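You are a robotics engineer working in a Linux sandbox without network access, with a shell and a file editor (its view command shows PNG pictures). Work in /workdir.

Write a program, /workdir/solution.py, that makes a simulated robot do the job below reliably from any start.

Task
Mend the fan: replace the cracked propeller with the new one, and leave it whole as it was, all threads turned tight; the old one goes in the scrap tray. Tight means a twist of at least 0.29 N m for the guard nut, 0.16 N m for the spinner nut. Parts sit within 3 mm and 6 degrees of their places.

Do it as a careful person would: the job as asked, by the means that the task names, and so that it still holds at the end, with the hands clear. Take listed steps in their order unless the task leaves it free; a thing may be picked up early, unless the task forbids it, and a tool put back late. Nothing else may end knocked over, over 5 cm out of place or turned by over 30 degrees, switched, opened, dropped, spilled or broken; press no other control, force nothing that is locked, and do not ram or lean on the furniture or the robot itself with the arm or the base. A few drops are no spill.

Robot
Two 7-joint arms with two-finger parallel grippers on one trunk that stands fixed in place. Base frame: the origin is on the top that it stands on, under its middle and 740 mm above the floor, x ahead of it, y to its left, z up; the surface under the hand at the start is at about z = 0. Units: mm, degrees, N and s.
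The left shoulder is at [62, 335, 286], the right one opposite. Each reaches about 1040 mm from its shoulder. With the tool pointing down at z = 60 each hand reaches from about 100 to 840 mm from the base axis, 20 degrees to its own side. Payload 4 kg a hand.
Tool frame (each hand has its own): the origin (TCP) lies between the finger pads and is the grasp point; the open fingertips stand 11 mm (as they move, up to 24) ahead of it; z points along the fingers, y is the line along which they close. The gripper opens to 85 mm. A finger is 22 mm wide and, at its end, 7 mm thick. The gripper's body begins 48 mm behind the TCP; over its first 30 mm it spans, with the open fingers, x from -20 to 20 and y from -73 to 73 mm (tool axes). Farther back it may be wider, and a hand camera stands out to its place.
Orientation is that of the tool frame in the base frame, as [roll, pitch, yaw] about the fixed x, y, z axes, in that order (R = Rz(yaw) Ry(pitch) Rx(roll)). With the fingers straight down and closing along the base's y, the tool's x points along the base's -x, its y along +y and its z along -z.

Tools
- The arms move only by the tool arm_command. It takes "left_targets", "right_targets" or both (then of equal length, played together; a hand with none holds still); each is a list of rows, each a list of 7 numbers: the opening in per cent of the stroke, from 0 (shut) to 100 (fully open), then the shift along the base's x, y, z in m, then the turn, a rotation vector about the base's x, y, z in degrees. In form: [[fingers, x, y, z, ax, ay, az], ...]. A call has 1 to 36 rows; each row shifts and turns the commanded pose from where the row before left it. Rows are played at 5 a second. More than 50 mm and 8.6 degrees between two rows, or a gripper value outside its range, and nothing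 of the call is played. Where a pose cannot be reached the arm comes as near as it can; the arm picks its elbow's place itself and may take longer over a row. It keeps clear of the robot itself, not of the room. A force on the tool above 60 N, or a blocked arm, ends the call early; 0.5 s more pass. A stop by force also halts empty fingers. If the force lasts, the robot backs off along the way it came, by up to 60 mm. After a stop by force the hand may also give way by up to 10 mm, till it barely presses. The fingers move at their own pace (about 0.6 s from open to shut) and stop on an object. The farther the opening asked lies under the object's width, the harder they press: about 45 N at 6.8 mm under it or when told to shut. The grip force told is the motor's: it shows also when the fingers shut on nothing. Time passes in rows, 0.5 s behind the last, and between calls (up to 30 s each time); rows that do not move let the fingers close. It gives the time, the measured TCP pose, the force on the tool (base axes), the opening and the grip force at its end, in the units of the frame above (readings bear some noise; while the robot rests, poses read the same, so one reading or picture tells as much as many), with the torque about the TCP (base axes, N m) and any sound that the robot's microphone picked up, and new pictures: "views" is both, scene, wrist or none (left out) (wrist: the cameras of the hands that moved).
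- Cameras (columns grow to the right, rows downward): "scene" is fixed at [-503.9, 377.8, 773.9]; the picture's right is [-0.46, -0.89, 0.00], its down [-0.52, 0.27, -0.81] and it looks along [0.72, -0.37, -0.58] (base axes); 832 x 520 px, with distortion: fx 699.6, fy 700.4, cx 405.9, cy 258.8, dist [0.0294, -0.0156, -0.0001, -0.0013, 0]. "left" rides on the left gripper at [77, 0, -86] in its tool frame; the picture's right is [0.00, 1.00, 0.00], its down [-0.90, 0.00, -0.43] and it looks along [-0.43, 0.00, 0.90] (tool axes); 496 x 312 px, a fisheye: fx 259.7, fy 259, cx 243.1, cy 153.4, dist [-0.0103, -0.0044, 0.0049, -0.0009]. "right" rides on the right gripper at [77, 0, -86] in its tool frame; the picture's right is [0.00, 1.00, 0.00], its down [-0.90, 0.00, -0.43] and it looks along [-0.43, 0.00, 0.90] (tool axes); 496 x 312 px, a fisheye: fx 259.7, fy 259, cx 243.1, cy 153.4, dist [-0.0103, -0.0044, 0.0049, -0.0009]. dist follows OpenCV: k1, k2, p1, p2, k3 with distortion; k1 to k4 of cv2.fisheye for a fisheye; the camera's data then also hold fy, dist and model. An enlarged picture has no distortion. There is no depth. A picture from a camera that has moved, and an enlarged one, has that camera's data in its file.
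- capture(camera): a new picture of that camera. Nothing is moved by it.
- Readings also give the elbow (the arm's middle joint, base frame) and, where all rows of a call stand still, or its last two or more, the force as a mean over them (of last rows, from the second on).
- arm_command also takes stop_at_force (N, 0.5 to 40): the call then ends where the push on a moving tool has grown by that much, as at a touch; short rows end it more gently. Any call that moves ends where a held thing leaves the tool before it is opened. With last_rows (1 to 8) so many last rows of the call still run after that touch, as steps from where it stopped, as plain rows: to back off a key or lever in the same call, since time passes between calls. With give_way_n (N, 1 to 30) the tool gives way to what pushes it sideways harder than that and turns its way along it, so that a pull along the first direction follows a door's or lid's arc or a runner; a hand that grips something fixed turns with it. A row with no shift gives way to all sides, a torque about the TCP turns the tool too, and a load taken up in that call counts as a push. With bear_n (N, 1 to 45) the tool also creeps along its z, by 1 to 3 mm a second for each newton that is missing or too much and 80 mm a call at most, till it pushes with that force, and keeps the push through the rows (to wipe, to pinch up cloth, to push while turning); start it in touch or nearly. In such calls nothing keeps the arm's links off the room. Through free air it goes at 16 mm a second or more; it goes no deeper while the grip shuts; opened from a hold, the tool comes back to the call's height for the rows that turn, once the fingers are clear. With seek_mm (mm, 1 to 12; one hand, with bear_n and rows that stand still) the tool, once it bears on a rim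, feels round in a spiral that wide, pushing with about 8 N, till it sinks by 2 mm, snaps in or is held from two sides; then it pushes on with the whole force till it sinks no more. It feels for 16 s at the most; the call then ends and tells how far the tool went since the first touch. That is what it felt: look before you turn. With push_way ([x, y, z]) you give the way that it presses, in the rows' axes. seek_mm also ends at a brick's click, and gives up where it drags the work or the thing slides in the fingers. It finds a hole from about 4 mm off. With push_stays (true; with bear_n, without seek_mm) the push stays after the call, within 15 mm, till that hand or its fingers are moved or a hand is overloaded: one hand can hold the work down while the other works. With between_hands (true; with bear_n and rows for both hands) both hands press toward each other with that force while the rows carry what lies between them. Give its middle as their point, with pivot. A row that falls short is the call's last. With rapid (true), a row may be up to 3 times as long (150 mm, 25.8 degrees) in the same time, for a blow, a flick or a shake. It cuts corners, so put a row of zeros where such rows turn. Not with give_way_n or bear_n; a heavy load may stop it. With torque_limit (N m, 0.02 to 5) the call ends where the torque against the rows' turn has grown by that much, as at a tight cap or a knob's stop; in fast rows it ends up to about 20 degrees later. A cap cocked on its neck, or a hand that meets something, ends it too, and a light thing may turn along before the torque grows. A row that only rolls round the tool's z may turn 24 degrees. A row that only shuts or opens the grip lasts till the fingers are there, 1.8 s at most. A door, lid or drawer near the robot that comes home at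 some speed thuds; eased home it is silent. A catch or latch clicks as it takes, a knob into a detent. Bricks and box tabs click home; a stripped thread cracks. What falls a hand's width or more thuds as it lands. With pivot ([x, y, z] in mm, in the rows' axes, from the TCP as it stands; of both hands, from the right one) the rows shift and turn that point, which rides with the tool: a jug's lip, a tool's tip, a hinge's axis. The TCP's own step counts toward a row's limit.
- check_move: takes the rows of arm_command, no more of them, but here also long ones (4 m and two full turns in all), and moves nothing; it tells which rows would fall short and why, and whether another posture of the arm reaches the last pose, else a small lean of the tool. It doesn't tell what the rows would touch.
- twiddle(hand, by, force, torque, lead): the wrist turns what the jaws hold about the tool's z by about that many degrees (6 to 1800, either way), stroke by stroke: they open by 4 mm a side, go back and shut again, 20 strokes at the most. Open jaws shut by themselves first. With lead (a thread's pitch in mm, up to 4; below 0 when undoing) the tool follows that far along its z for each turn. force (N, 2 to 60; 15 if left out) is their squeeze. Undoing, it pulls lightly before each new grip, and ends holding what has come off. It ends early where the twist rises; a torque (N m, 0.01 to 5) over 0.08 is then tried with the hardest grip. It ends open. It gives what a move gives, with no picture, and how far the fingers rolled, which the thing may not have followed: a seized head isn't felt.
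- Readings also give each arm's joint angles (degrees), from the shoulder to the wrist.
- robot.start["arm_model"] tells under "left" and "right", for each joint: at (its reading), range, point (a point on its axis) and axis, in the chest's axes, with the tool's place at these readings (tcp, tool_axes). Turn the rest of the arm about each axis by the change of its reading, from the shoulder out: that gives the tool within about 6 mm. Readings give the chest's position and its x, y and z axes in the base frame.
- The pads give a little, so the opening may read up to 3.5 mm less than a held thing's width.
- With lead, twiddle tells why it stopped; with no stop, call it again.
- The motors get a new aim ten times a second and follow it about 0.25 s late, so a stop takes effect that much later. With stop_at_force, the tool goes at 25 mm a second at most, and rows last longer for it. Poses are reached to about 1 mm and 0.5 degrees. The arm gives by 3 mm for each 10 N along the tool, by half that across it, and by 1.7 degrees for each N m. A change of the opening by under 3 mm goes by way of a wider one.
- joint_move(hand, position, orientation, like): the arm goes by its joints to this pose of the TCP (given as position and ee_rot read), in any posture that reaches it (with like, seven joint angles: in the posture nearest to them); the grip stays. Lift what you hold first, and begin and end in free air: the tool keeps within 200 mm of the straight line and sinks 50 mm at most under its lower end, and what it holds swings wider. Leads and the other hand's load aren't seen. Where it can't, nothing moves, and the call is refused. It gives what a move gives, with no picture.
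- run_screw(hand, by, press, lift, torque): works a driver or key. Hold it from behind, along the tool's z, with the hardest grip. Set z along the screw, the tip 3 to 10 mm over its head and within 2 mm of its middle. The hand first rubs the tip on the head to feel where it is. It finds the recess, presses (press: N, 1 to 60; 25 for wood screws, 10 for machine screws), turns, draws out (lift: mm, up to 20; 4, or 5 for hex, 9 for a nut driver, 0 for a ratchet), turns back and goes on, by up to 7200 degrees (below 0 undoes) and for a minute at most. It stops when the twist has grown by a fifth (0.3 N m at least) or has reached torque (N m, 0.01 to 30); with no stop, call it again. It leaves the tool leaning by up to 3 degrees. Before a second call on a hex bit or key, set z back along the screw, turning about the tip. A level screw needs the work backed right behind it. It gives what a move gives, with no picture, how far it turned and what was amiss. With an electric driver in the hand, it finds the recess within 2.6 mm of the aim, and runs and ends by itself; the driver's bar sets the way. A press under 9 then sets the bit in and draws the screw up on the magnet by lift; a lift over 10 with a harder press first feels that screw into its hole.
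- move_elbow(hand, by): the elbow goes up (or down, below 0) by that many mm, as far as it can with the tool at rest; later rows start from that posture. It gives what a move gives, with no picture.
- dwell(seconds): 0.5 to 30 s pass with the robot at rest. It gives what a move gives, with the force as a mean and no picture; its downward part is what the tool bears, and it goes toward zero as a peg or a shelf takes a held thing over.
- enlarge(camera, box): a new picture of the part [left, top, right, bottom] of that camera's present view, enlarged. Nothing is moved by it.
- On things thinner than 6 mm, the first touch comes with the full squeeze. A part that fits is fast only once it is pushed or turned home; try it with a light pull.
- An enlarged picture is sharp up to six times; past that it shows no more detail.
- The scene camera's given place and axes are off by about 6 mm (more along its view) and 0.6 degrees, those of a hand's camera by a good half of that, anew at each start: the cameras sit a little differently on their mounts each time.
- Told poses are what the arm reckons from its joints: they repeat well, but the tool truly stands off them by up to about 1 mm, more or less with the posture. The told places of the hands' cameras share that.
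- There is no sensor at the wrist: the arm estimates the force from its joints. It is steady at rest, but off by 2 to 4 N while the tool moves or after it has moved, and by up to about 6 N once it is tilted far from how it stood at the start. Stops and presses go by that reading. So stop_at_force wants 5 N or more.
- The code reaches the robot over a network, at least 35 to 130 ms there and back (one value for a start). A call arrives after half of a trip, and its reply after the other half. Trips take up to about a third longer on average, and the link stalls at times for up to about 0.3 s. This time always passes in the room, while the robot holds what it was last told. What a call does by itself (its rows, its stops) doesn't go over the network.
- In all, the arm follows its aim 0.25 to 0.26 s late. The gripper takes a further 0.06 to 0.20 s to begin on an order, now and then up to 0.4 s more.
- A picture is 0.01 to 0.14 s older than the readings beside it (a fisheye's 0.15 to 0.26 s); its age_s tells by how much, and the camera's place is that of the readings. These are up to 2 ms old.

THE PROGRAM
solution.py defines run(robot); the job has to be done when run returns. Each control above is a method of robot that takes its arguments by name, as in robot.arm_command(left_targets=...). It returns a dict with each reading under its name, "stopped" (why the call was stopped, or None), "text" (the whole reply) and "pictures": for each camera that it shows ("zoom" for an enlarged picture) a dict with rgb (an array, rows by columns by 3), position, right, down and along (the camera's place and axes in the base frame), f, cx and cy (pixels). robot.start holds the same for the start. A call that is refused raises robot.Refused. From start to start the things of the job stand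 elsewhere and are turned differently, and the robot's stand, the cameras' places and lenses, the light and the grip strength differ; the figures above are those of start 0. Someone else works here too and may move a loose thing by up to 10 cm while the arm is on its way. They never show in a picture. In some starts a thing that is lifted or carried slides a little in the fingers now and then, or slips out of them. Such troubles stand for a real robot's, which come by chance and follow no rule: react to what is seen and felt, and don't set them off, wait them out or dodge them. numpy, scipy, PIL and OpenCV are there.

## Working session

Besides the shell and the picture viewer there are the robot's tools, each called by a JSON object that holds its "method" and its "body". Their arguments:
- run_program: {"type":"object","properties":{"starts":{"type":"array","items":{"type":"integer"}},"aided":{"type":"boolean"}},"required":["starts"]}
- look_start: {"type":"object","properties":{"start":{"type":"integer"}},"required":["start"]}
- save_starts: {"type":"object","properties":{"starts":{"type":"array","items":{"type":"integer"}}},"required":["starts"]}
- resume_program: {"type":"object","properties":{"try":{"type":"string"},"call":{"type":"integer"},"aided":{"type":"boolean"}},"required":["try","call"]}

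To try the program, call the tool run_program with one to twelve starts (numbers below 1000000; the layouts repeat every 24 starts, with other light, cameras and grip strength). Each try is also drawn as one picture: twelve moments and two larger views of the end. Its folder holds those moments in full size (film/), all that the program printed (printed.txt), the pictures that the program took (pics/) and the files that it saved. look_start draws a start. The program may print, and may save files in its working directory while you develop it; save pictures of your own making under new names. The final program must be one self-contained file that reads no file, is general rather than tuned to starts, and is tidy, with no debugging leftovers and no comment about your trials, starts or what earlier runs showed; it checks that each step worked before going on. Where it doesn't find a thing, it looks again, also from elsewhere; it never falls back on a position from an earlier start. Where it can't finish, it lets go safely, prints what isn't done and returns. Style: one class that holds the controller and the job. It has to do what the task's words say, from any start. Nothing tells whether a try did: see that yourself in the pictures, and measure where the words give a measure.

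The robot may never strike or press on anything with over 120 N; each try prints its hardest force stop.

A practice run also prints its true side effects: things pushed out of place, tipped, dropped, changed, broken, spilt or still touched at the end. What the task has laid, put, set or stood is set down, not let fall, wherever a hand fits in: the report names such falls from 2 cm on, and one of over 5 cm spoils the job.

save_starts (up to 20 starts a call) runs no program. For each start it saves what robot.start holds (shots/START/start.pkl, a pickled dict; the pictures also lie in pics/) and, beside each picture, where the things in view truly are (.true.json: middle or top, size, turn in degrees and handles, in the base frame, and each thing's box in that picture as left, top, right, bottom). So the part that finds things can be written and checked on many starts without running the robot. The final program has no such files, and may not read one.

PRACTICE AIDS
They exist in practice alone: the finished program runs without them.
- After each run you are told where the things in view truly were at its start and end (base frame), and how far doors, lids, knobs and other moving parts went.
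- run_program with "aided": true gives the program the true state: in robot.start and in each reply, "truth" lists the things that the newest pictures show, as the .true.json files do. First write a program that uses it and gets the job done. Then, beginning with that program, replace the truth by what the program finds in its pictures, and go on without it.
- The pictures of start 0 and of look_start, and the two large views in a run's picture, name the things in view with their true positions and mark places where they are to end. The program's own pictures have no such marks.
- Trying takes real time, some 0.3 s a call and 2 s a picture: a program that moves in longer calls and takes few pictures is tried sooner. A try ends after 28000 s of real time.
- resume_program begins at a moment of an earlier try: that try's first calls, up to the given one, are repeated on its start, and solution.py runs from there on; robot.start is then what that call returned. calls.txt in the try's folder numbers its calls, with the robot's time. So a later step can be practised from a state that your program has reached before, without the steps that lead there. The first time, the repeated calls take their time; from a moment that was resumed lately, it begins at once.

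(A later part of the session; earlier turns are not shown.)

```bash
            high = wrist + max(CRUISE + offset[2] + 10 - position[2], 0) * UP
            twist = abs(wrap(yaw - bearing))
            if twist < 150 and abs(bearing) < 135 and norm(wrist) > 249 and norm(high) < 724:
                merit = min(self.clearance(position, rotation), 30) - twist / 12
                best = max(best, (merit, rotation), key=lambda option: option[0])
        return best

    def free_spot(self, hand, name):
        """Room and place of the best patch of bare table for a part within a hand's reach."""
        radius = PARTS[kind(name)].radius
        taken = ~self.bare | self.near(self.fan, 150)
        for other, xy in self.where.items():
            if other != name:
                taken |= self.near(xy, 135 if other == 'tray' else PARTS[kind(other)].radius)
        room = np.minimum(self.distance_from(taken) - radius, self.room - max(radius, 50))
        offsets = TABLE - BASE[hand]
        reach = np.linalg.norm(offsets, axis=2)
        handy = (reach > 265) & (reach < 520) & (offsets[..., 0] > -0.2 * reach) & (TABLE[..., 1] * SIDE[hand] > 100)
        merit = np.where(handy, np.minimum(room, 80) - np.linalg.norm(offsets - (300, 0), axis=2) / 15, -np.inf)
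        best = np.unravel_index(merit.argmax(), merit.shape)
        return room[best], TABLE[best]

    # Looking round

    def survey(self):
        """Finds the fan, the tray, the new propeller and the bare table."""
        for hand in HANDS:
            self.rest(hand)
        self.views = [self.look('scene')]
        self.bare = np.zeros(TABLE.shape[:2], bool)
        for hand in HANDS:
            for tilt in (16, -12):
                self.move(hand, self.aim[hand][0], down(0, tilt))
                self.views.append(self.look(hand))
                self.bare |= bare_table(self.views[-1], TABLE)
        sightings = [sighting for view in self.views for sighting in find_fan(view)]
        if not sightings:
            raise RuntimeError('the fan is not in sight')
        votes = [[axis for pins, axis in sightings if norm(axis - first) < 35 for _ in range(1 + pins)]
                 for _, first in sightings]
        self.fan = np.median(max(votes, key=len), axis=0)
        self.main = max(HANDS, key=lambda hand: norm(self.fan - BASE[hand]))
        self.map_table()

    def gauge(self, hand):
        """Looks at the fan from three sides, which places it and trues the hand's camera."""
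        self.fault[hand] = np.zeros(6)
        bearing = heading(self.fan - BASE[hand])
        self.gap[hand] = 85
        self.fly(hand, at(self.fan, 330), down(bearing))
        pics = [self.look(hand)]
        axis = find_knob(pics[0], self.fan, 60)
        if axis is None:
            raise RuntimeError('the knob of the guard is not in sight')
        self.views.append(pics[0])
        self.bare |= bare_table(pics[0], TABLE)
        yaws = [self.stance(hand, at(axis, 225), np.zeros(3), yaws=bearing + side * np.array([50, 65, 80]))[1]
                for side in (-1, 1)]
        self.move(hand, at(axis, 225))
        for rotation in yaws:
            self.swing(hand, at(axis, 225), rotation)
            pics.append(self.look(hand))
        fit = calibrate(pics, axis)
        if fit is None:
            raise RuntimeError('the views of the fan do not agree')
        self.fault[hand], self.axis[hand], self.lugs[hand] = fit
        self.fan = self.axis[hand]

    def find_loose_things(self):
        for name in ('tray', 'new propeller'):
            self.where[name] = self.search(name)
        self.map_table()

    def sightings(self, pic, name, near, reach):
        """Places and bearings at which a picture shows a loose thing, the likeliest first."""
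        if name == 'tray':
            found = [(xy, 0) for quality, xy in find_tray(pic, near, reach) if quality > 0.88]
        elif name.endswith('propeller'):
            colour = 'lemon' if name == 'new propeller' else 'ochre'
            found = [(xy, blade) for quality, xy, blade in find_propellers(pic, near, reach, colour) if quality > 0.6]
        elif name == 'dome':
            found = [(xy, 0) for xy in find_round(pic, near, reach, KNOB_RADIUS, PARTS[name].top, 'orange')]
        elif name == 'spinner nut':
            found = [(xy, 0) for xy in find_round(pic, near, reach, 14.8, 14, 'red')]
        elif name == 'washer':
            found = [(xy, 0) for xy in find_bores(pic, near, reach, PARTS[name].top, 'pale')]
        else:
            others = [xy for other, xy in self.where.items() if other != name and kind(other) == 'pin']
            found = [(xy, head) for xy, head in find_lying_pins(pic, near, reach, 8)
                     if nearest(others, xy, 8) is None]
        return sorted((place for place in found if norm(place[0] - near) <= reach),
                      key=lambda place: norm(place[0] - near))

    def search(self, name):
        """Place of a loose thing: from above where it last was, else from all over the table."""
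        last = self.where.get(name)
        if last is None:
            found = [xy for view in self.views for xy, _ in self.sightings(view, name, np.array((200, 0)), 750)]
            if found:
                return min(found, key=lambda xy: sum(norm(xy - other) for other in found))
        stations = [BASE[hand] + radius * unit(bearing * SIDE[hand]) for hand in HANDS
                    for radius, bearing in ((200, 0), (420, 0), (240, -65), (440, -40), (240, 65), (420, 35))]
        if last is not None:
            stations = [last, *sorted(stations, key=lambda xy: norm(xy - last))]
        for xy in stations:
            hand = min(HANDS, key=lambda hand: norm(xy - BASE[hand]))
            bearing, radius = heading(xy - BASE[hand]), np.clip(norm(xy - BASE[hand]), 200, 560)
            self.gap[hand] = 85
            self.fly(hand, at(BASE[hand] + radius * unit(bearing), 340), down(bearing, 6))
            large = name == 'tray' or name.endswith('propeller')
            pic = self.look(hand) if large else self.look(hand, at(xy, 0), 170)
            found = self.sightings(pic, name, xy, 350 if large else 200)
            if found:
                return found[0][0]
        raise RuntimeError(f'the {name} is not in sight')

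    # Holding things

    def check_load(self, hand):
        load = self.load[hand]
        if load and self.width(hand) < 0.6 * load.width:
            self.load[hand] = None
            self.where[load.name] = self.pose(hand)[0][:2]
            raise RuntimeError(f'the {load.name} slipped from the fingers')

    def close_on(self, hand, name, foot, width, tilt=0):
        """Shuts the fingers on a part whose foot is at that point, and notes how it is held."""
        self.grip(hand, 0)
        if not width - 3 < self.width(hand) < width + 5:
            self.grip(hand, PARTS[kind(name)].gap)
            raise RuntimeError(f'the fingers did not shut on the {name}')
        position, rotation = self.pose(hand)
        self.load[hand] = SimpleNamespace(name=name, width=width, tilt=tilt, turn=0,
                                          foot=rotation.inv().apply(foot - position) * (1, 0, 1))

    def let_go(self, hand):
        """Opens the fingers and draws them back."""
        load, self.load[hand] = self.load[hand], None
        self.grip(hand, PARTS[kind(load.name)].gap)
        position, rotation = self.aim[hand]
        self.move(hand, position - rotation.apply((0, 0, 45)), step=15)

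    def reach_for(self, hand, name, foot, rotation, tilt=0):
        """Comes down on an upright part from just above it and takes hold."""
        part = PARTS[kind(name)]
        position = foot + part.bite * UP - rotation.apply(BITE)
        self.move(hand, position + (part.top - part.bite + 14) * UP, rotation)
        self.settle(hand, position + (part.top - part.bite + 14) * UP, rotation)
        if self.lower(hand, position[2]) > 2.5:
            raise RuntimeError(f'the fingers met something above the {name}')
        self.settle(hand, position, rotation)
        self.close_on(hand, name, foot, part.width, tilt)

    def lift(self, hand, by):
        self.move(hand, self.aim[hand][0] + by * UP, step=5)

    def choose(self, name, places, hands=HANDS):
        """The hand and the tilt of the tool that serve best for an upright part at all the places."""
        options = []
        for hand in hands:
            for tilt in (0, -8, -15, -22):
                merits = [self.stance(hand, foot + PARTS[name].bite * UP, BITE, tilt)[0] for foot in places]
                far = max(norm(foot[:2] - BASE[hand]) for foot in places)
                options.append((min(merits) + 2 * tilt - far / 10, hand, tilt))
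        merit, hand, tilt = max(options)
        if merit == -np.inf:
            raise RuntimeError(f'no hand can reach the {name}')
        return hand, tilt

    def pick_up(self, name, hands=HANDS):
        """Picks an upright part off the table to put it on the fan; returns the hand that has it."""
        part = PARTS[name]
        for _ in range(TRIES):
            xy = self.where[name]
            hand, tilt = self.choose(name, [at(xy, 0), at(self.fan, part.seat)], hands)
            rotation = self.stance(hand, at(xy, part.bite), BITE, tilt)[1]
            self.gap[hand] = part.gap
            self.fly(hand, at(xy, part.top + 50) - rotation.apply(BITE), rotation)
            xy = self.find_closely(hand, name, xy)
            if xy is not None:
                self.where[name] = xy
                self.reach_for(hand, name, at(xy, 0), rotation, tilt)
                self.lift(hand, 20)
                return hand
            self.where[name] = self.search(name)
        raise RuntimeError(f'the {name} cannot be made out')

    def find_closely(self, hand, name, xy):
        """Axis of the upright part that stands under the hand, or None."""
        part = PARTS[name]
        for _ in range(3):
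            pic = self.look(hand, at(xy, part.top), 45)
            if name == 'dome':
                axis = find_knob(pic, xy, 25, part.top)
            else:
                colour = {'spinner nut': 'red', 'washer': 'pale', 'new propeller': 'lemon'}.get(name, 'ochre')
                axis = nearest(find_bores(pic, xy, 30, part.top, colour), xy, 30)
            if axis is None or norm(axis - xy) < 5:
                return axis
            self.move(hand, self.aim[hand][0] + at(axis - xy, 0))
            xy = axis
        return None

    def put_down(self, hand, xy=None, level=0):
        """Sets the load down at a place, or else on a free patch of the table."""
        load = self.load[hand]
        for _ in range(TRIES):
            spot = self.free_spot(hand, load.name)[1] if xy is None else xy
            rotation = self.stance(hand, at(spot, level), load.foot, load.tilt)[1]
            if rotation is None:
                break
            position = at(spot, level) - rotation.apply(load.foot)
            self.fly(hand, position + 45 * UP, rotation)
            self.move(hand, self.aim[hand][0] + at(position - self.pose(hand)[0], 0))
            if self.lower(hand, position[2] - (0 if load.width == SHANK_WIDTH else 2)) < 12:
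                self.where[load.name] = spot
                self.turn[load.name] = heading(rotation.apply((1, 0, 0))) + load.turn
                self.let_go(hand)
                return
            self.bare &= ~self.near(spot, PARTS[kind(load.name)].radius + 30)
            if xy is not None:
                break
        raise RuntimeError(f'the {load.name} could not be set down')

    def fit(self, hand, foot, rotation, play, force=6):
        """Lowers the load into its seat, feeling for the way in if it lands on a rim."""
        load = self.load[hand]
        part = PARTS[kind(load.name)]
        position = foot - rotation.apply(load.foot)
        above = position + (part.entry + 8) * UP
        self.fly(hand, above + 15 * UP, rotation)
        for _ in range(3):
            self.move(hand, above)
            self.settle(hand, above, rotation)
            short = self.lower(hand, position[2] - 3, force) - 3
            if short > play:
                self.follow(hand, [self.aim[hand]] * 2, bear_n=force + 4, seek_mm=6)
                short = self.lower(hand, position[2] - 3, force) - 3
            if short < play:
                return
        raise RuntimeError(f'the {load.name} does not go into its place')

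    # The pins

    def pin_stance(self, hand, name):
        """Place of a pin in the fan and the tool's rotation there: the fingers shut along the rim."""
        bearing = self.lugs[hand] + wrap(self.lugs[self.main] - self.lugs[hand], 90) * 0 + 90 * int(name[-1])
        bearing = self.lugs[self.main] + 90 * int(name[-1])
        bearing += wrap(self.lugs[hand] - bearing, 90)
        xy = self.holes.get((hand, name), self.axis[hand] + PIN_CIRCLE * unit(bearing))
        rotation = self.stance(hand, at(xy, 117), BITE, yaws=(bearing, bearing + 180))[1]
        if rotation is None:
            raise RuntimeError(f'the {hand} hand cannot reach the hole of {name}')
        return xy, rotation

    def head_under(self, hand, xy):
        pic = self.look(hand, at(xy, PIN_TOP), 25)
        return nearest(find_round(pic, xy, 8, PIN_RADIUS, PIN_TOP, 'orange'), xy, 8)

    def meeting_poses(self, by_head):
        """Poses of the hands that hold a pin by its head and by its shank, square to each other."""
        side = SIDE[by_head]
        along, across = np.array([0, -side, -1]) / np.sqrt(2), np.array([0, side, -1]) / np.sqrt(2)
        offset = at(self.axis[OTHER[by_head]] - self.axis[by_head], 0)
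        return ((MEETING - 42 * along, frame((1, 0, 0), along)),
                (MEETING + offset - 17 * across, frame(-along, across)))

    def draw_near(self, hand, position, rotation):
        """Brings the second hand of a hand-over to just before its pose."""
        self.rise(hand)
        self.swing(hand, position - rotation.apply((0, 0, 70)), rotation)

    def pull_pin(self, name):
        """Pulls a pin; the other hand takes it by the shank and lays it on the table."""
        hand, helper = self.main, OTHER[self.main]
        if name in self.where:
            return
        xy, rotation = self.pin_stance(hand, name)
        self.gap[hand] = PARTS['pin'].gap
        self.fly(hand, at(xy, 170), rotation)
        xy = self.head_under(hand, xy)
        if xy is None:
            raise RuntimeError(f'{name} is not in sight')
        self.holes[hand, name] = xy
        self.reach_for(hand, name, at(xy, PARTS['pin'].seat), rotation)
        self.lift(hand, 25)
        mine, theirs = self.meeting_poses(hand)
        self.fly(hand, *mine)
        self.settle(hand, *mine)
        self.gap[helper] = 26
        self.draw_near(helper, *theirs)
        self.move(helper, theirs[0] - theirs[1].apply((0, 0, 20)))
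        self.settle(helper, theirs[0] - theirs[1].apply((0, 0, 20)), theirs[1])
        self.move(helper, self.aim[helper][0] + theirs[1].apply((0, 0, 20)), step=10)
        self.close_on(helper, name, theirs[0] + theirs[1].apply(LYING_PIN), SHANK_WIDTH)
        self.let_go(hand)
        self.put_down(helper)

    def pick_up_pin(self, hand, name):
        """Takes a lying pin by the shank, with its head towards the camera."""
        for _ in range(2 * TRIES):
            tip, head = self.where[name], self.turn.get(name)
            rotation = self.stance(hand, at(tip, 0), LYING_PIN, yaws=None if head is None else [head])[1]
            if rotation is None:
                raise RuntimeError(f'the {hand} hand cannot reach {name}')
            self.gap[hand] = PARTS['pin'].gap
            above = at(tip, 45) - rotation.apply(LYING_PIN)
            if norm(above - self.aim[hand][0]) < 50:
                self.swing(hand, above, rotation)
            else:
                self.fly(hand, above, rotation)
            found = self.sightings(self.look(hand, at(tip, 8), 50), name, tip, 45)
            if not found:
                self.where[name], self.turn[name] = self.search(name), None
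                continue
            self.where[name], self.turn[name] = found[0]
            if head is not None and norm(found[0][0] - tip) < 6 and abs(wrap(found[0][1] - head)) < 10:
                break
        else:
            raise RuntimeError(f'{name} cannot be made out')
        tip, rotation = at(self.where[name], 0), down(self.turn[name])
        position = tip - rotation.apply(LYING_PIN)
        self.move(hand, position + 22 * UP, rotation)
        self.settle(hand, position + 22 * UP, rotation)
        self.lower(hand, position[2])
        self.settle(hand, position, rotation)
        self.close_on(hand, name, tip, SHANK_WIDTH)
        self.lift(hand, 15)

    def push_pin(self, name):
        """One hand fetches a pin; the other takes it by the head and snaps it into its hole."""
        hand, helper = self.main, OTHER[self.main]
        (position, rotation), theirs = self.meeting_poses(hand)
        self.pick_up_pin(helper, name)
        self.fly(helper, *theirs)
        self.settle(helper, *theirs)
        self.gap[hand] = PARTS['pin'].gap
        self.draw_near(hand, position, rotation)
        head, rays = position + rotation.apply((0, 0, 19)), []
        for aside in (-25, 25):
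            self.move(hand, position + rotation.apply((0, aside, -30)))
            rays.append(sight_head(self.look(hand, head, 28), head))
        self.check_load(helper)
        if None in rays or norm(crossing(rays) - head) > 10:
            raise RuntimeError(f'{name} does not show in the fingers')
        position = crossing(rays) - rotation.apply((0, 0, 19))
        self.move(hand, position - rotation.apply((0, 0, 20)))
        self.settle(hand, position - rotation.apply((0, 0, 20)), rotation)
        self.move(hand, self.aim[hand][0] + rotation.apply((0, 0, 20)), step=10)
        self.close_on(hand, name, position + rotation.apply((0, 0, 40)), PARTS['pin'].width)
        self.let_go(helper)
        xy, rotation = self.pin_stance(hand, name)
        self.heard = ''
        self.fit(hand, at(xy, PARTS['pin'].seat), rotation, 2, force=16)
        del self.where[name]
        self.let_go(hand)
        head = self.head_under(hand, xy)
        if head is None or norm(head - xy) > 2:
            raise RuntimeError(f'{name} is not home')

    # The parts on the fan's axis

    def take_hold(self, name, hand, tilt=0):
        """Grips a part that sits on the fan's axis."""
        part = PARTS[name]
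        foot = at(self.axis[hand], part.seat)
        rotation = self.stance(hand, foot + part.bite * UP, BITE, tilt)[1]
        self.gap[hand] = part.gap
        self.fly(hand, at(foot, max(part.seat + part.top, 140) + 35) - rotation.apply(BITE), rotation)
        self.reach_for(hand, name, foot, rotation, tilt)
        return rotation

    def take_off_dome(self):
        if 'dome' not in self.where:
            hand = max(HANDS, key=lambda hand: self.free_spot(hand, 'dome')[0])
            rotation = self.take_hold('dome', hand)
            self.load[hand].turn = self.lugs[hand] - heading(rotation.apply((1, 0, 0)))
            self.lift(hand, 30)
            self.put_down(hand)

    def twiddle(self, hand, **arguments):
        """Turns the nut between the fingers; returns why that stopped, if it did."""
        self.load[hand] = None
        reply = self.call('twiddle', hand=hand, force=30, **arguments)
        self.aim[hand], self.gap[hand] = self.pose(hand), min(self.width(hand), 85)
        return reply['stopped'] or ''

    def unscrew_spinner_nut(self):
        hand, name = self.main, 'spinner nut'
        if name in self.where:
            return
        rotation = self.take_hold(name, hand)
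        load = self.load[hand]
        for _ in range(12):
            if 'come off' in self.twiddle(hand, by=-720, lead=-1.0):
                self.gap[hand], self.load[hand] = 0, load
                self.lift(hand, 15)
                self.put_down(hand)
                return
            position = at(self.axis[hand], self.pose(hand)[0][2])
            self.swing(hand, position, rotation)
            self.settle(hand, position, rotation)
        raise RuntimeError('the spinner nut does not come off')

    def take_off_washer(self):
        if 'washer' not in self.where:
            self.take_hold('washer', self.main)
            self.lift(self.main, 25)
            self.put_down(self.main)

    def scrap_propeller(self):
        name, part = 'old propeller', PARTS['old propeller']
        self.where['tray'] = self.search('tray')
        hand, tilt = self.choose(name, [at(self.fan, part.seat), at(self.where['tray'], 4)])
        self.take_hold(name, hand, tilt)
        self.lift(hand, 50)
        self.put_down(hand, self.where['tray'], 4)

    def tighten(self, hand, name, torque, lead, turns):
        """Turns a nut on till its twist reaches the torque."""
        rotation = self.aim[hand][1]
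        for _ in range(turns):
            if 'torque asked' in self.twiddle(hand, by=360, lead=lead, torque=torque):
                return self.pose(hand)[0][2]
            position = at(self.axis[hand], self.pose(hand)[0][2])
            self.swing(hand, position, rotation)
            self.settle(hand, position, rotation)
        raise RuntimeError(f'the {name} does not come tight')

    def tighten_guard_nut(self):
        self.take_hold('guard nut', self.main)
        self.tighten(self.main, 'guard nut', GUARD_TORQUE, 1.5, 8)
        self.move(self.main, at(self.axis[self.main], 175), step=15)

    def slide_on(self, name, play):
        """Puts a part from the table on the shaft; returns the hand, which still holds it."""
        hand = self.pick_up(name)
        load, foot = self.load[hand], at(self.axis[hand], PARTS[name].seat)
        self.fit(hand, foot, self.stance(hand, foot, load.foot, load.tilt)[1], play)
        del self.where[name]
        return hand

    def fit_propeller(self):
        self.let_go(self.slide_on('new propeller', 6))

    def fit_washer(self):
        self.let_go(self.slide_on('washer', 5))

    def screw_on_spinner_nut(self):
        hand = self.slide_on('spinner nut', 8.5)
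        self.tighten(hand, 'spinner nut', SPINNER_TORQUE, 1.0, 12)
        self.move(hand, at(self.axis[hand], 190), step=15)

    def fit_dome(self):
        hand = self.pick_up('dome')
        load, (position, rotation) = self.load[hand], self.pose(hand)
        foot = position + rotation.apply(load.foot)
        lugs = find_lugs(self.look(hand), foot[:2], foot[2] + 4)
        if lugs is None:
            raise RuntimeError('the lugs of the dome do not show')
        lugs = self.turn['dome'] + wrap(lugs - self.turn['dome'], 90)
        yaw = heading(rotation.apply((1, 0, 0))) + self.lugs[hand] - lugs
        foot = at(self.axis[hand], PARTS['dome'].seat)
        self.fit(hand, foot, self.stance(hand, foot, load.foot, load.tilt, yaw + np.arange(0, 360, 90))[1], 2.5)
        del self.where['dome']
        self.let_go(hand)

    # The job

    def steps(self):
        pins = [f'pin {number}' for number in (1, 2, 3, 4)]
        return [('find the fan', self.survey),
                *((f'gauge the {hand} hand', partial(self.gauge, hand)) for hand in HANDS),
                ('find the tray and the new propeller', self.find_loose_things),
                *((f'pull {pin}', partial(self.pull_pin, pin)) for pin in pins),
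                ('lift the dome off', self.take_off_dome),
                ('unscrew the spinner nut', self.unscrew_spinner_nut),
                ('take the washer off', self.take_off_washer),
                ('put the cracked propeller in the tray', self.scrap_propeller),
                ('tighten the guard nut', self.tighten_guard_nut),
                ('fit the new propeller', self.fit_propeller),
                ('fit the washer', self.fit_washer),
                ('screw the spinner nut on', self.screw_on_spinner_nut),
                ('fit the dome', self.fit_dome),
                *((f'push {pin} in', partial(self.push_pin, pin)) for pin in pins)]

    def attempt(self, title, step):
        for _ in range(TRIES):
            try:
                step()
                return True
            except (RuntimeError, self.robot.Refused) as setback:
                print(f'{title}: {setback}')
                self.empty_hands()
        return False

    def empty_hands(self):
        for hand in HANDS:
            if self.load[hand]:
                self.put_down(hand)

    def run(self):
        steps = self.steps()
        while steps and self.attempt(*steps[0]):
            steps.pop(0)
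        for hand in HANDS:
            self.rest(hand)
        print('Not done: ' + '; '.join(title for title, _ in steps) if steps else 'The fan is mended.')


def run(robot):
    FanMender(robot).run()
EOF
python3 - <<'EOF'
s=open('p1_vision.py').read()
s=s.replace('''import cv2
''','''from collections import namedtuple
from functools import partial
from types import SimpleNamespace

import cv2
''',1)
s=s.replace('''def project(''','''def frame(x, z):
    return Rot.from_matrix(np.column_stack([x, np.cross(z, x), z]))


def project(''',1)
s=s.replace('''def find_lugs(''','''def sight_head(pic, near):
    """The ray (origin, direction) to the middle of the pin head that shows nearest a point, or None."""
    rgb = cv2.GaussianBlur(pic['rgb'] * pic['gains'], (0, 0), 1.5)
    pixels = np.dstack(np.indices(rgb.shape[:2])[::-1])
    scale = pic['f'] / ((near - pic['position']) @ pic['along'])
    mask = opened(coloured(rgb, 'orange'), 1 + 2 * int(6 * scale))
    middles = [patch.mean(0) for patch in blobs(mask, pixels, 180 * scale ** 2) if len(patch) < 380 * scale ** 2]
    middle = nearest(middles, project(pic, near), 12 * scale)
    if middle is None:
        return None
    right, below = (middle - (pic['cx'], pic['cy'])) / pic['f']
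    direction = pic['along'] + right * pic['right'] + below * pic['down']
    return pic['position'], direction / norm(direction)


def crossing(rays):
    """The point that lies nearest to all the rays."""
    across = [np.eye(3) - np.outer(direction, direction) for _, direction in rays]
    return np.linalg.solve(sum(across), sum(a @ origin for a, (origin, _) in zip(across, rays)))


def find_lugs(''',1)
open('p1_vision.py','w').write(s)
s=open('p2_job.py').read()
s=s.replace("        bearing = self.lugs[hand] + wrap(self.lugs[self.main] - self.lugs[hand], 90) * 0 + 90 * int(name[-1])\n","")
s=s.replace("self.room = self.distance_from(~opened(~(self.bare | known), 3) == 0)","self.room = self.distance_from(opened(~(self.bare | known), 3))")
open('p2_job.py','w').write(s)
EOF
cat > p3_dev.py <<'EOF'


# ---- development only ----
import pickle, traceback, sys
np.set_printoptions(precision=2, suppress=True, linewidth=200)
class Dev(FanMender):
    def __init__(s, robot):
        s.f = open('log.txt', 'w'); s.n = 0; s.np = 0; s.t = 0
        super().__init__(robot)
    def log(s, *a):
        print(*a, file=s.f, flush=True)
    def call(s, control, **k):
        s.n += 1
        st = [f.name for f in traceback.extract_stack() if f.name not in ('call', 'follow', 'run', 'attempt', '<module>')][-4:]
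        try:
            r = super().call(control, **k)
        except Exception as e:
            s.log(s.n, control, 'REFUSED', e, st); raise
        s.t = r.get('time_s', s.t)
        h = k.get('hand') or k.get('camera') or ('left' if 'left_targets' in k else 'right')
        extra = [l for l in r['text'].split('\n') if not l.startswith(('stop', 'left_', 'right_', 'chest', 'time_s', 'left joints', 'right joints'))]
        opt = {a: b for a, b in k.items() if not a.endswith('targets') and a not in ('hand', 'camera')}
        if control in ('capture', 'enlarge'):
            s.np += 1
            s.log(s.n, control, h, '>'.join(st), 'pic', s.np)
            T = r.get('truth'); T = T['things'] if isinstance(T, dict) else T
            if T: s.log('      * ' + ' | '.join(f"{t['name'][:7]} {[int(v) for v in t['centre']]} {t['yaw']:.0f} t{t['tilt']}" for t in T if 'centre' in t and t['name'][:4] not in ('lowe', 'leaf', 'guar')))
        else:
            L = s.readings
            s.log(s.n, f"t={s.t}", control[:7], h[0], '>'.join(st), opt or '', 'p', L[h + '_position'], 'r', L[h + '_ee_rot'], 'F', L[h + '_wrist_force'], 'w', L[h + '_gripper_width'], 'q', [round(q) for q in L[h + '_joint angles']], ('STOP ' + str(r['stopped'])[:150]) if r.get('stopped') else '', extra or '')
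        return r
    def look(s, camera, point=None, half=None):
        pic = super().look(camera, point, half)
        meta = {k: v for k, v in pic.items() if k != 'rgb'}
        meta.update(point=point, half=half, pose=s.pose(camera) if camera != 'scene' else None)
        pickle.dump(meta, open(f'look{s.np:03d}.pkl', 'wb'))
        cv2.imwrite(f'look{s.np:03d}.png', pic['rgb'][..., ::-1])
        return pic
    def attempt(s, title, step):
        s.log('=====', title, {k: np.round(v).tolist() for k, v in s.where.items()})
        s.title = title
        st = {k: v for k, v in s.__dict__.items() if k not in ('robot', 'f', 'views')}
        st['views'] = []
        pickle.dump(st, open(f'state{s.n:04d}.pkl', 'wb'))
        def logged():
            try: step()
            except (RuntimeError, s.robot.Refused) as e:
                s.log('!!!!!', e); raise
        return super().attempt(title, logged)
    def gauge(s, hand):
        super().gauge(hand); s.log('   fit', s.fault[hand], s.axis[hand], s.lugs[hand])
    def close_on(s, hand, name, foot, width, tilt=0):
        super().close_on(hand, name, foot, width, tilt); s.log('   load', name, s.load[hand].foot, 'foot', foot)
def run(robot):
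    d = Dev(robot)
    if RESUME:
        st = pickle.load(open(RESUME, 'rb')); now = d.readings
        d.__dict__.update(st); d.readings = now
        steps = d.steps(); i = [t for t, _ in steps].index(st['title'])
        d.steps = lambda: steps[i:i + COUNT]
    try:
        d.run()
    except Exception:
        d.log(traceback.format_exc()); print(traceback.format_exc()[-600:])
    print('calls', d.n, 'pics', d.np, 't', d.t)
EOF
cat > build.sh <<'EOF'
#!/bin/bash
# build.sh final | dev [state.pkl [count]]
cd /workdir
if [ "$1" = final ]; then cat p1_vision.py p2_job.py > solution.py
else (cat p1_vision.py p2_job.py p3_dev.py; echo "RESUME, COUNT = '$2', ${3:-99}") > solution.py; fi
python3 -m py_compile solution.py && wc -l solution.py
EOF
chmod +x build.sh; ./build.sh dev; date
```

```text
1157 solution.py
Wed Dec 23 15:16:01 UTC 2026
```

{"method": "run_program", "body": {"starts": [0], "aided": true}}

```text
start 0: the program ran to its end; ended at 930 s after 436 calls; force stops 0; side effects: none; picture: runs/016_start0/film.png
truly, at the start (base frame, mm): lower wire guard middle [160.0, 50.0, 90.0], turned -90.0 degrees; new propeller middle [66.0, -162.0, 13.0], turned 22.0 degrees; domed wire guard middle [160.0, 50.0, 137.0], turned -90.0 degrees; guard nut middle [160.0, 50.0, 79.0], turned -90.0 degrees; spinner nut middle [160.0, 50.0, 135.0], turned -90.0 degrees; rim pin middle [232.0, -22.0, 111.0], turned -90.0 degrees; rim pin middle [232.0, 122.0, 111.0], turned -90.0 degrees; rim pin middle [88.0, 122.0, 111.0], turned -90.0 degrees; rim pin middle [88.0, -22.0, 111.0], turned -90.0 degrees; cracked propeller middle [157.0, 45.0, 107.0], turned -90.0 degrees; scrap top [301.0, -189.0, 4.0], turned -78.0 degrees; leaflet middle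 [452.0, 170.0, 133.0], turned -78.0 degrees; scrap tray middle [301.0, -189.0, 15.0], turned -78.0 degrees
truly, at the end (base frame, mm): lower wire guard middle [160.0, 50.0, 90.0], turned -90.0 degrees; new propeller middle [163.0, 55.0, 107.0], turned 87.0 degrees; thrust washer middle [160.0, 50.0, 123.0], turned -92.0 degrees; domed wire guard middle [327.0, -487.0, 33.0], turned 165.0 degrees; guard nut middle [160.0, 50.0, 79.0], turned -98.0 degrees; spinner nut middle [522.0, -200.0, 9.0], turned -38.0 degrees; rim pin middle [224.0, 563.0, 8.0], turned -35.0 degrees; rim pin middle [336.0, 611.0, 8.0], turned -44.0 degrees; rim pin middle [322.0, 498.0, 8.0], turned -57.0 degrees; rim pin middle [428.0, 537.0, 8.0], turned -60.0 degrees; cracked propeller middle [295.0, -190.0, 17.0], turned -134.0 degrees; scrap top [301.0, -189.0, 4.0], turned -78.0 degrees; scrap tray middle [301.0, -189.0, 15.0], turned -78.0 degrees
screw the spinner nut on: the spinner nut cannot be made out
screw the spinner nut on: the spinner nut cannot be made out
screw the spinner nut on: the spinner nut cannot be made out
screw the spinner nut on: the spinner nut cannot be made out
Not done: screw the spinner nut on; fit the dome; push pin 1 in; push pin 2 in; push pin 3 in; push pin 4 in
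calls 436 pics 50 t 930.1
```

View /workdir/runs/016_start0/film.png

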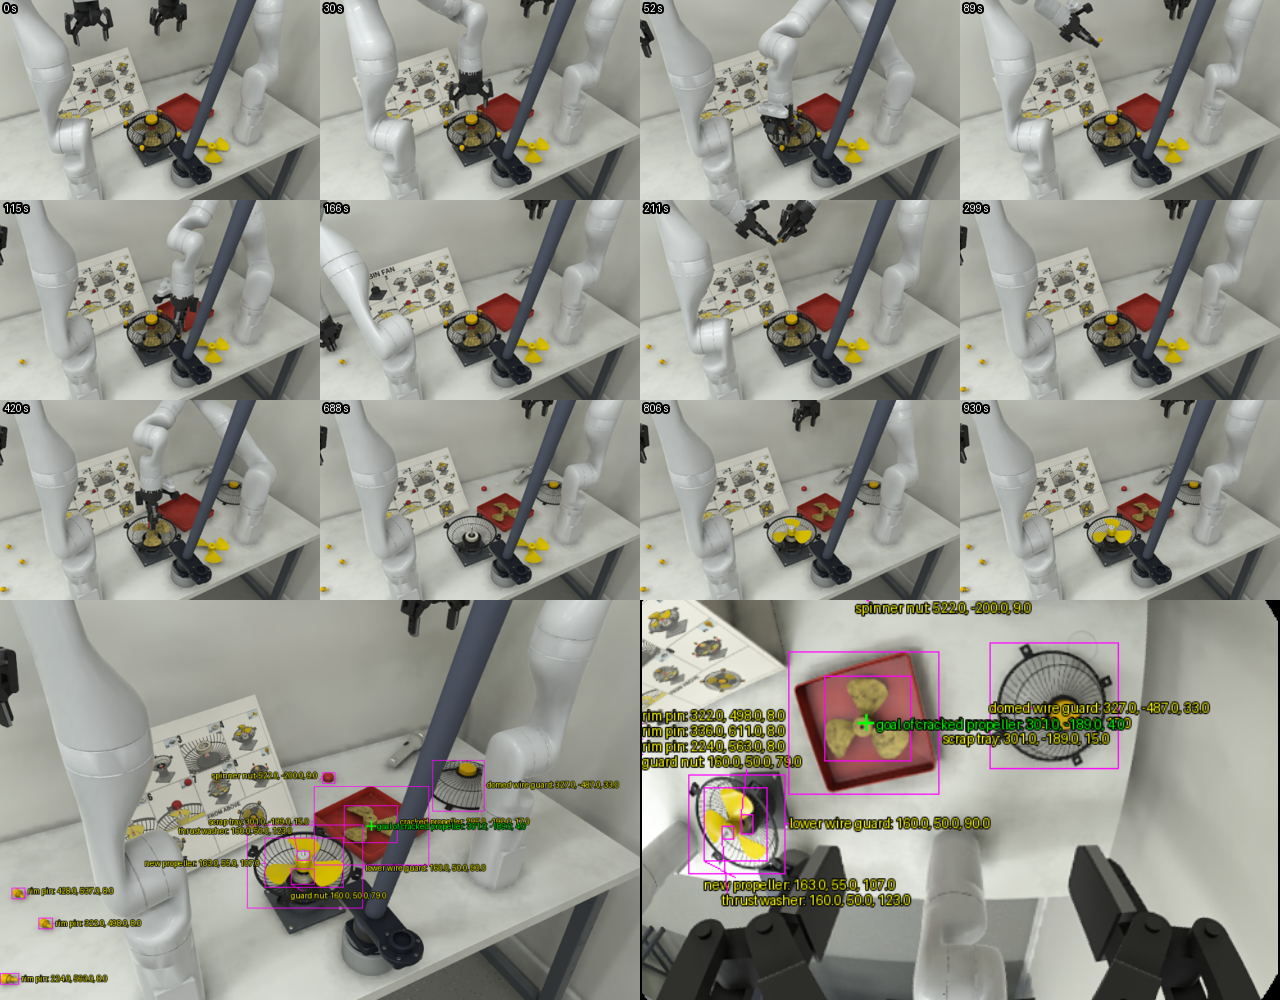

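```bash
cd /workdir && grep -v '^      \*' runs/016_start0/log.txt | cut -c1-235 | sed -n '1,75p'
```

```text
===== find the fan {}
1 t=5.6 arm_com l logged>survey>rest>swing  p [339.7, 329.6, 429.0] r [179.9, -0.1, -0.1] F [1.8, -0.1, -0.3] w 85.2 q [3, -5, 3, 89, 0, 96, 0]  
2 t=10.9 arm_com r logged>survey>rest>swing  p [340.1, -330.2, 429.6] r [180.0, 0.1, -0.2] F [-2.1, -0.9, 1.6] w 85.2 q [-6, -4, -5, 88, 0, 96, 1]  
3 capture scene logged>survey>look>look pic 1
4 t=12.4 arm_com l _run_code>logged>survey>move  p [340.4, 329.7, 429.2] r [-179.9, -16.0, -0.2] F [1.9, 0.8, -0.9] w 85.2 q [3, -16, 2, 100, 1, 81, -1]  
5 capture left logged>survey>look>look pic 2
6 t=14.1 arm_com l _run_code>logged>survey>move  p [340.1, 329.7, 429.1] r [-179.8, 12.1, -0.1] F [1.3, 0.6, -0.5] w 85.2 q [3, 4, 4, 81, 0, 107, 0]  
7 capture left logged>survey>look>look pic 3
8 t=15.6 arm_com r _run_code>logged>survey>move  p [340.7, -330.0, 429.6] r [180.0, -15.7, 0.0] F [-1.7, -0.5, 0.0] w 85.2 q [-7, -16, -4, 99, -2, 81, 3]  
9 capture right logged>survey>look>look pic 4
10 t=17.4 arm_com r _run_code>logged>survey>move  p [340.2, -329.8, 429.8] r [179.9, 12.1, 0.0] F [-2.1, 0.1, 0.8] w 85.2 q [-5, 4, -6, 80, 0, 107, 0]  
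11 capture right logged>survey>look>look pic 5
===== gauge the left hand {}
12 t=19.5 arm_com r gauge>fly>rest>swing  p [340.2, -330.4, 429.7] r [180.0, 0.1, 0.1] F [-1.0, -0.8, 1.8] w 85.2 q [-6, -4, -5, 88, 0, 96, 1]  
13 t=22.5 arm_com l gauge>gauge>fly>swing  p [161.1, 52.4, 328.9] r [-180.0, 0.2, -70.2] F [0.5, 0.9, -0.7] w 85.2 q [38, -1, -31, 103, 0, 78, 1]  
14 capture left gauge>gauge>look>look pic 6
15 t=24.0 arm_com l logged>gauge>gauge>move  p [160.0, 49.9, 224.4] r [179.9, 0.2, -70.1] F [-0.2, 0.2, -1.3] w 85.2 q [40, 7, -33, 117, 4, 57, -5]  
16 t=26.1 arm_com l logged>gauge>gauge>swing  p [160.0, 49.9, 224.5] r [-179.8, 0.1, -120.2] F [0.2, 1.0, 0.0] w 85.2 q [35, 7, -38, 118, 5, 57, 44]  
17 capture left gauge>gauge>look>look pic 7
18 t=29.6 arm_com l logged>gauge>gauge>swing  p [159.9, 50.2, 224.1] r [179.8, 0.2, -20.1] F [0.3, 0.4, -0.8] w 85.2 q [44, 6, -28, 118, 3, 57, -53]  
19 capture left gauge>gauge>look>look pic 8
   fit [-0.3  -0.88 -2.39 -0.22  0.    0.07] [159.78  50.76] 44.85876417165608
===== gauge the right hand {}
20 t=31.2 arm_com l fly>rest>rise>move  p [159.6, 50.6, 322.6] r [-179.9, 0.0, -20.2] F [1.2, 1.0, -0.9] w 85.2 q [42, 0, -27, 104, 0, 76, -49]  
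21 t=34.8 arm_com l gauge>fly>rest>swing  p [302.0, 469.2, 429.1] r [-179.8, -0.1, 30.1] F [1.0, -0.9, -0.1] w 85.2 q [-3, -6, 23, 89, 2, 96, -3]  
22 t=38.3 arm_com r gauge>gauge>fly>swing  p [159.5, 50.6, 330.0] r [179.9, -0.1, 75.3] F [-2.0, -0.3, 1.6] w 85.2 q [44, 16, -42, 88, 11, 80, -11]  
23 capture right gauge>gauge>look>look pic 9
24 t=39.8 arm_com r logged>gauge>gauge>move  p [161.2, 51.8, 224.9] r [-180.0, 0.2, 75.2] F [-0.8, -1.0, 0.2] w 85.2 q [46, 22, -40, 101, 15, 63, -15]  
25 t=42.0 arm_com r logged>gauge>gauge>swing  p [161.2, 52.0, 224.8] r [179.9, 0.3, 25.3] F [-1.6, -0.7, 0.9] w 85.2 q [54, 19, -28, 102, 10, 62, -60]  
26 capture right gauge>gauge>look>look pic 10
27 t=45.4 arm_com r logged>gauge>gauge>swing  p [161.0, 52.5, 225.5] r [179.9, -0.1, 125.1] F [-2.0, -1.5, 1.0] w 85.2 q [38, 25, -53, 101, 22, 64, 28]  
28 capture right gauge>gauge>look>look pic 11
   fit [-1.2   3.13  4.58  0.15 -0.08 -0.02] [158.47  48.48] 44.912923368455544
===== find the tray and the new propeller {}
===== pull pin 1 {'tray': [302.0, -185.0], 'new propeller': [62.0, -156.0]}
29 t=49.0 arm_com r pull_pin>fly>rise>move  p [160.8, 51.8, 323.7] r [-179.8, -0.1, 125.1] F [-1.9, -0.4, 1.0] w 27.9 q [35, 20, -56, 88, 16, 80, 33]  
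30 t=50.3 arm_com r logged>pull_pin>fly>swing  p [86.6, 120.3, 323.4] r [179.8, 0.2, 134.9] F [-0.9, -0.4, -0.4] w 27.9 q [53, 29, -56, 78, 24, 85, 27]  
31 t=51.9 arm_com r logged>pull_pin>fly>move  p [87.0, 120.6, 170.4] r [179.8, 0.1, 134.8] F [-0.4, -0.2, 1.1] w 27.9 q [55, 37, -50, 96, 31, 62, 20]  
32 enlarge right pull_pin>head_under>look>look pic 12
33 t=52.9 arm_com r logged>pull_pin>reach_for>move  p [88.0, 120.0, 156.8] r [179.8, 0.1, 134.8] F [-1.1, 0.1, 1.6] w 27.9 q [56, 38, -49, 98, 32, 60, 19]  
34 t=54.7 arm_com r pull_pin>reach_for>lower>move {'stop_at_force': 6} p [88.2, 120.5, 137.0] r [179.8, 0.1, 134.8] F [-0.6, -1.4, 1.4] w 27.9 q [57, 39, -47, 99, 34, 57, 18]  
35 t=55.7 arm_com r pull_pin>reach_for>settle>move  p [87.9, 119.5, 137.4] r [-179.8, 0.3, 134.8] F [-0.5, -1.3, 1.2] w 27.9 q [56, 39, -48, 99, 34, 58, 18]  
36 t=56.6 arm_com r pull_pin>reach_for>settle>move  p [88.3, 120.3, 137.6] r [179.9, -0.4, 134.8] F [-0.9, -1.2, 1.6] w 27.9 q [56, 39, -48, 99, 34, 57, 18]  
37 t=57.6 arm_com r pull_pin>reach_for>settle>move  p [87.3, 120.9, 136.0] r [-179.8, 0.0, 135.2] F [-1.5, -1.4, 1.9] w 27.9 q [56, 40, -48, 99, 34, 57, 19]  
38 t=58.6 arm_com r pull_pin>reach_for>settle>move  p [88.2, 120.5, 137.3] r [-179.9, 0.0, 135.2] F [-2.2, -1.1, 1.3] w 27.9 q [56, 39, -48, 99, 34, 57, 19]  
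39 t=59.9 arm_com r reach_for>close_on>close_on>grip  p [88.5, 120.3, 137.6] r [179.9, 0.0, 134.8] F [-2.2, -2.1, 3.5] w 15.6 q [56, 39, -47, 99, 34, 57, 18]  
   load pin 1 [ 0.33 -0.   40.6 ] foot [ 87.96 120.24  97.  ]
40 t=61.9 arm_com r logged>pull_pin>lift>move  p [87.8, 119.8, 162.4] r [179.9, -0.1, 134.8] F [-2.5, -0.3, 1.1] w 15.6 q [55, 38, -50, 97, 32, 61, 19]  ['heard: pop']
41 t=63.7 arm_com r pull_pin>fly>rise>move  p [88.2, 120.0, 331.1] r [179.9, -0.1, 134.8] F [-2.4, -0.5, 1.5] w 15.6 q [53, 28, -55, 77, 23, 86, 28]  
42 t=69.0 arm_com r logged>pull_pin>fly>swing  p [380.7, -30.4, 379.3] r [-135.2, 0.3, 0.1] F [-4.4, -2.4, -0.1] w 15.6 q [-16, 7, -34, 104, -44, 63, 1]  
43 t=70.0 arm_com r logged>pull_pin>settle>move  p [379.8, -29.2, 379.5] r [-134.8, 0.0, -0.4] F [-4.5, -1.8, 0.5] w 15.6 q [-17, 6, -34, 105, -45, 63, 2]  
44 t=71.0 arm_com r logged>pull_pin>settle>move  p [379.8, -29.1, 379.4] r [-135.0, -0.4, 0.1] F [-4.0, -2.4, 0.2] w 15.6 q [-17, 6, -34, 104, -45, 63, 2]  
45 t=71.9 arm_com r logged>pull_pin>settle>move  p [379.5, -30.0, 380.4] r [-135.2, 0.3, 0.2] F [-4.1, -1.4, 0.3] w 15.6 q [-16, 7, -34, 104, -44, 64, 1]  
46 t=72.9 arm_com r logged>pull_pin>settle>move  p [380.0, -29.3, 379.3] r [-134.7, 0.1, 0.1] F [-4.6, -1.7, 0.5] w 15.6 q [-17, 7, -34, 104, -45, 63, 2]  
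47 t=77.9 arm_com l logged>pull_pin>draw_near>swing  p [381.0, 63.1, 410.3] r [179.8, -45.1, -89.6] F [0.8, 2.4, -2.7] w 25.6 q [28, 2, 20, 102, -48, 75, 95]  
48 t=79.0 arm_com l _run_code>logged>pull_pin>move  p [381.0, 27.8, 374.4] r [179.8, -45.1, -90.0] F [0.1, 2.3, -1.1] w 25.6 q [30, 5, 18, 106, -50, 67, 97]  
49 t=80.0 arm_com l logged>pull_pin>settle>move  p [381.3, 28.5, 375.5] r [-179.7, -44.7, -89.9] F [0.5, 2.2, -1.6] w 25.6 q [31, 4, 18, 106, -50, 67, 96]  
50 t=81.0 arm_com l logged>pull_pin>settle>move  p [381.3, 28.7, 376.6] r [179.9, -45.1, -90.1] F [0.6, 1.8, -1.4] w 25.6 q [30, 5, 18, 106, -50, 68, 97]  
51 t=82.3 arm_com l _run_code>logged>pull_pin>move  p [381.7, 14.1, 362.4] r [179.9, -45.1, -90.1] F [1.4, 2.9, -1.2] w 25.6 q [31, 6, 16, 107, -52, 64, 98]  
52 t=83.7 arm_com l pull_pin>close_on>close_on>grip  p [382.0, 14.2, 362.4] r [179.9, -45.1, -90.0] F [2.8, 2.2, -1.4] w 5.6 q [31, 6, 16, 107, -52, 64, 98]  
   load pin 1 [ 1.62  0.   25.51] foot [381.31  -5.01 345.55]
53 t=84.8 arm_com r logged>pull_pin>let_go>grip  p [380.3, -29.6, 379.4] r [-134.7, 0.1, -0.3] F [-4.5, -1.1, 0.9] w 27.9 q [-17, 7, -34, 104, -45, 63, 2]  
54 t=86.4 arm_com r logged>pull_pin>let_go>move  p [380.1, -61.5, 411.2] r [-134.7, 0.1, -0.3] F [-3.9, -2.5, 1.0] w 27.9 q [-21, 4, -31, 101, -45, 72, 3]  
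55 t=89.0 arm_com r put_down>fly>rest>swing  p [339.9, -330.5, 429.5] r [180.0, 0.1, -0.1] F [-1.3, -0.8, 0.4] w 27.9 q [-25, -4, -22, 88, -2, 96, 3]  
56 t=94.0 arm_com l pull_pin>put_down>fly>swing  p [308.7, 488.2, 322.0] r [180.0, 0.0, 32.6] F [1.4, -0.3, -1.6] w 5.6 q [-1, -3, 31, 106, 1, 76, -1]  
57 t=96.1 arm_com l pull_pin>put_down>fly>move  p [308.0, 488.2, 70.1] r [180.0, -0.1, 32.5] F [0.8, 1.3, -0.7] w 5.6 q [-13, 25, 26, 134, -26, 25, 28]  
58 t=97.1 arm_com l logged>pull_pin>put_down>move  p [308.3, 489.0, 70.0] r [180.0, 0.0, 32.5] F [1.2, 0.6, -0.8] w 5.6 q [-13, 26, 26, 134, -26, 26, 28]  
59 t=100.4 arm_com l pull_pin>put_down>lower>move {'stop_at_force': 6} p [309.0, 489.3, 26.1] r [180.0, -0.1, 32.5] F [1.5, 0.3, 0.3] w 5.6 q [-21, 33, 16, 135, -34, 16, 35] STOP stopped in row 13 (left hand): the force on the tool cha
60 t=101.8 arm_com l pull_pin>put_down>let_go>grip  p [309.0, 489.4, 26.0] r [180.0, -0.1, 32.5] F [1.4, 0.1, -0.2] w 27.9 q [-21, 33, 16, 135, -34, 16, 35]  
61 t=103.3 arm_com l pull_pin>put_down>let_go>move  p [308.8, 490.0, 70.5] r [180.0, 0.0, 32.5] F [1.3, 0.7, -0.7] w 27.9 q [-13, 25, 26, 134, -26, 26, 28]  
===== pull pin 2 {'tray': [302.0, -185.0], 'new propeller': [62.0, -156.0], 'pin 1': [310.0, 490.0]}
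62 t=105.5 arm_com l fly>rest>rise>move  p [308.5, 489.3, 322.4] r [179.9, -0.1, 32.5] F [0.8, 1.0, -1.6] w 27.9 q [3, -3, 35, 106, 2, 76, -1]  
63 t=107.1 arm_com l pull_pin>fly>rest>swing  p [302.1, 470.6, 430.0] r [-179.9, 0.1, 29.9] F [0.6, -0.7, -1.1] w 27.9 q [5, -6, 31, 89, 3, 96, -4]  
64 t=109.5 joint_m l logged>pull_pin>fly>rest {'position': [302.48711305964287, 470.0, 430.0], 'orientation': [180.0, 0.0, 29.999999999999993], 'like': [-30, -4.5, 0, 88.4, 0, 96, 0]} p [302.8, 469.6, 430.1] r [-179.9, 0.1, 29.8] F [1.
65 t=112.8 arm_com r logged>pull_pin>fly>swing  p [86.2, -23.8, 322.0] r [180.0, 0.2, 44.6] F [-1.3, 0.1, 0.8] w 27.9 q [22, 4, -66, 102, 4, 76, -44]  
```

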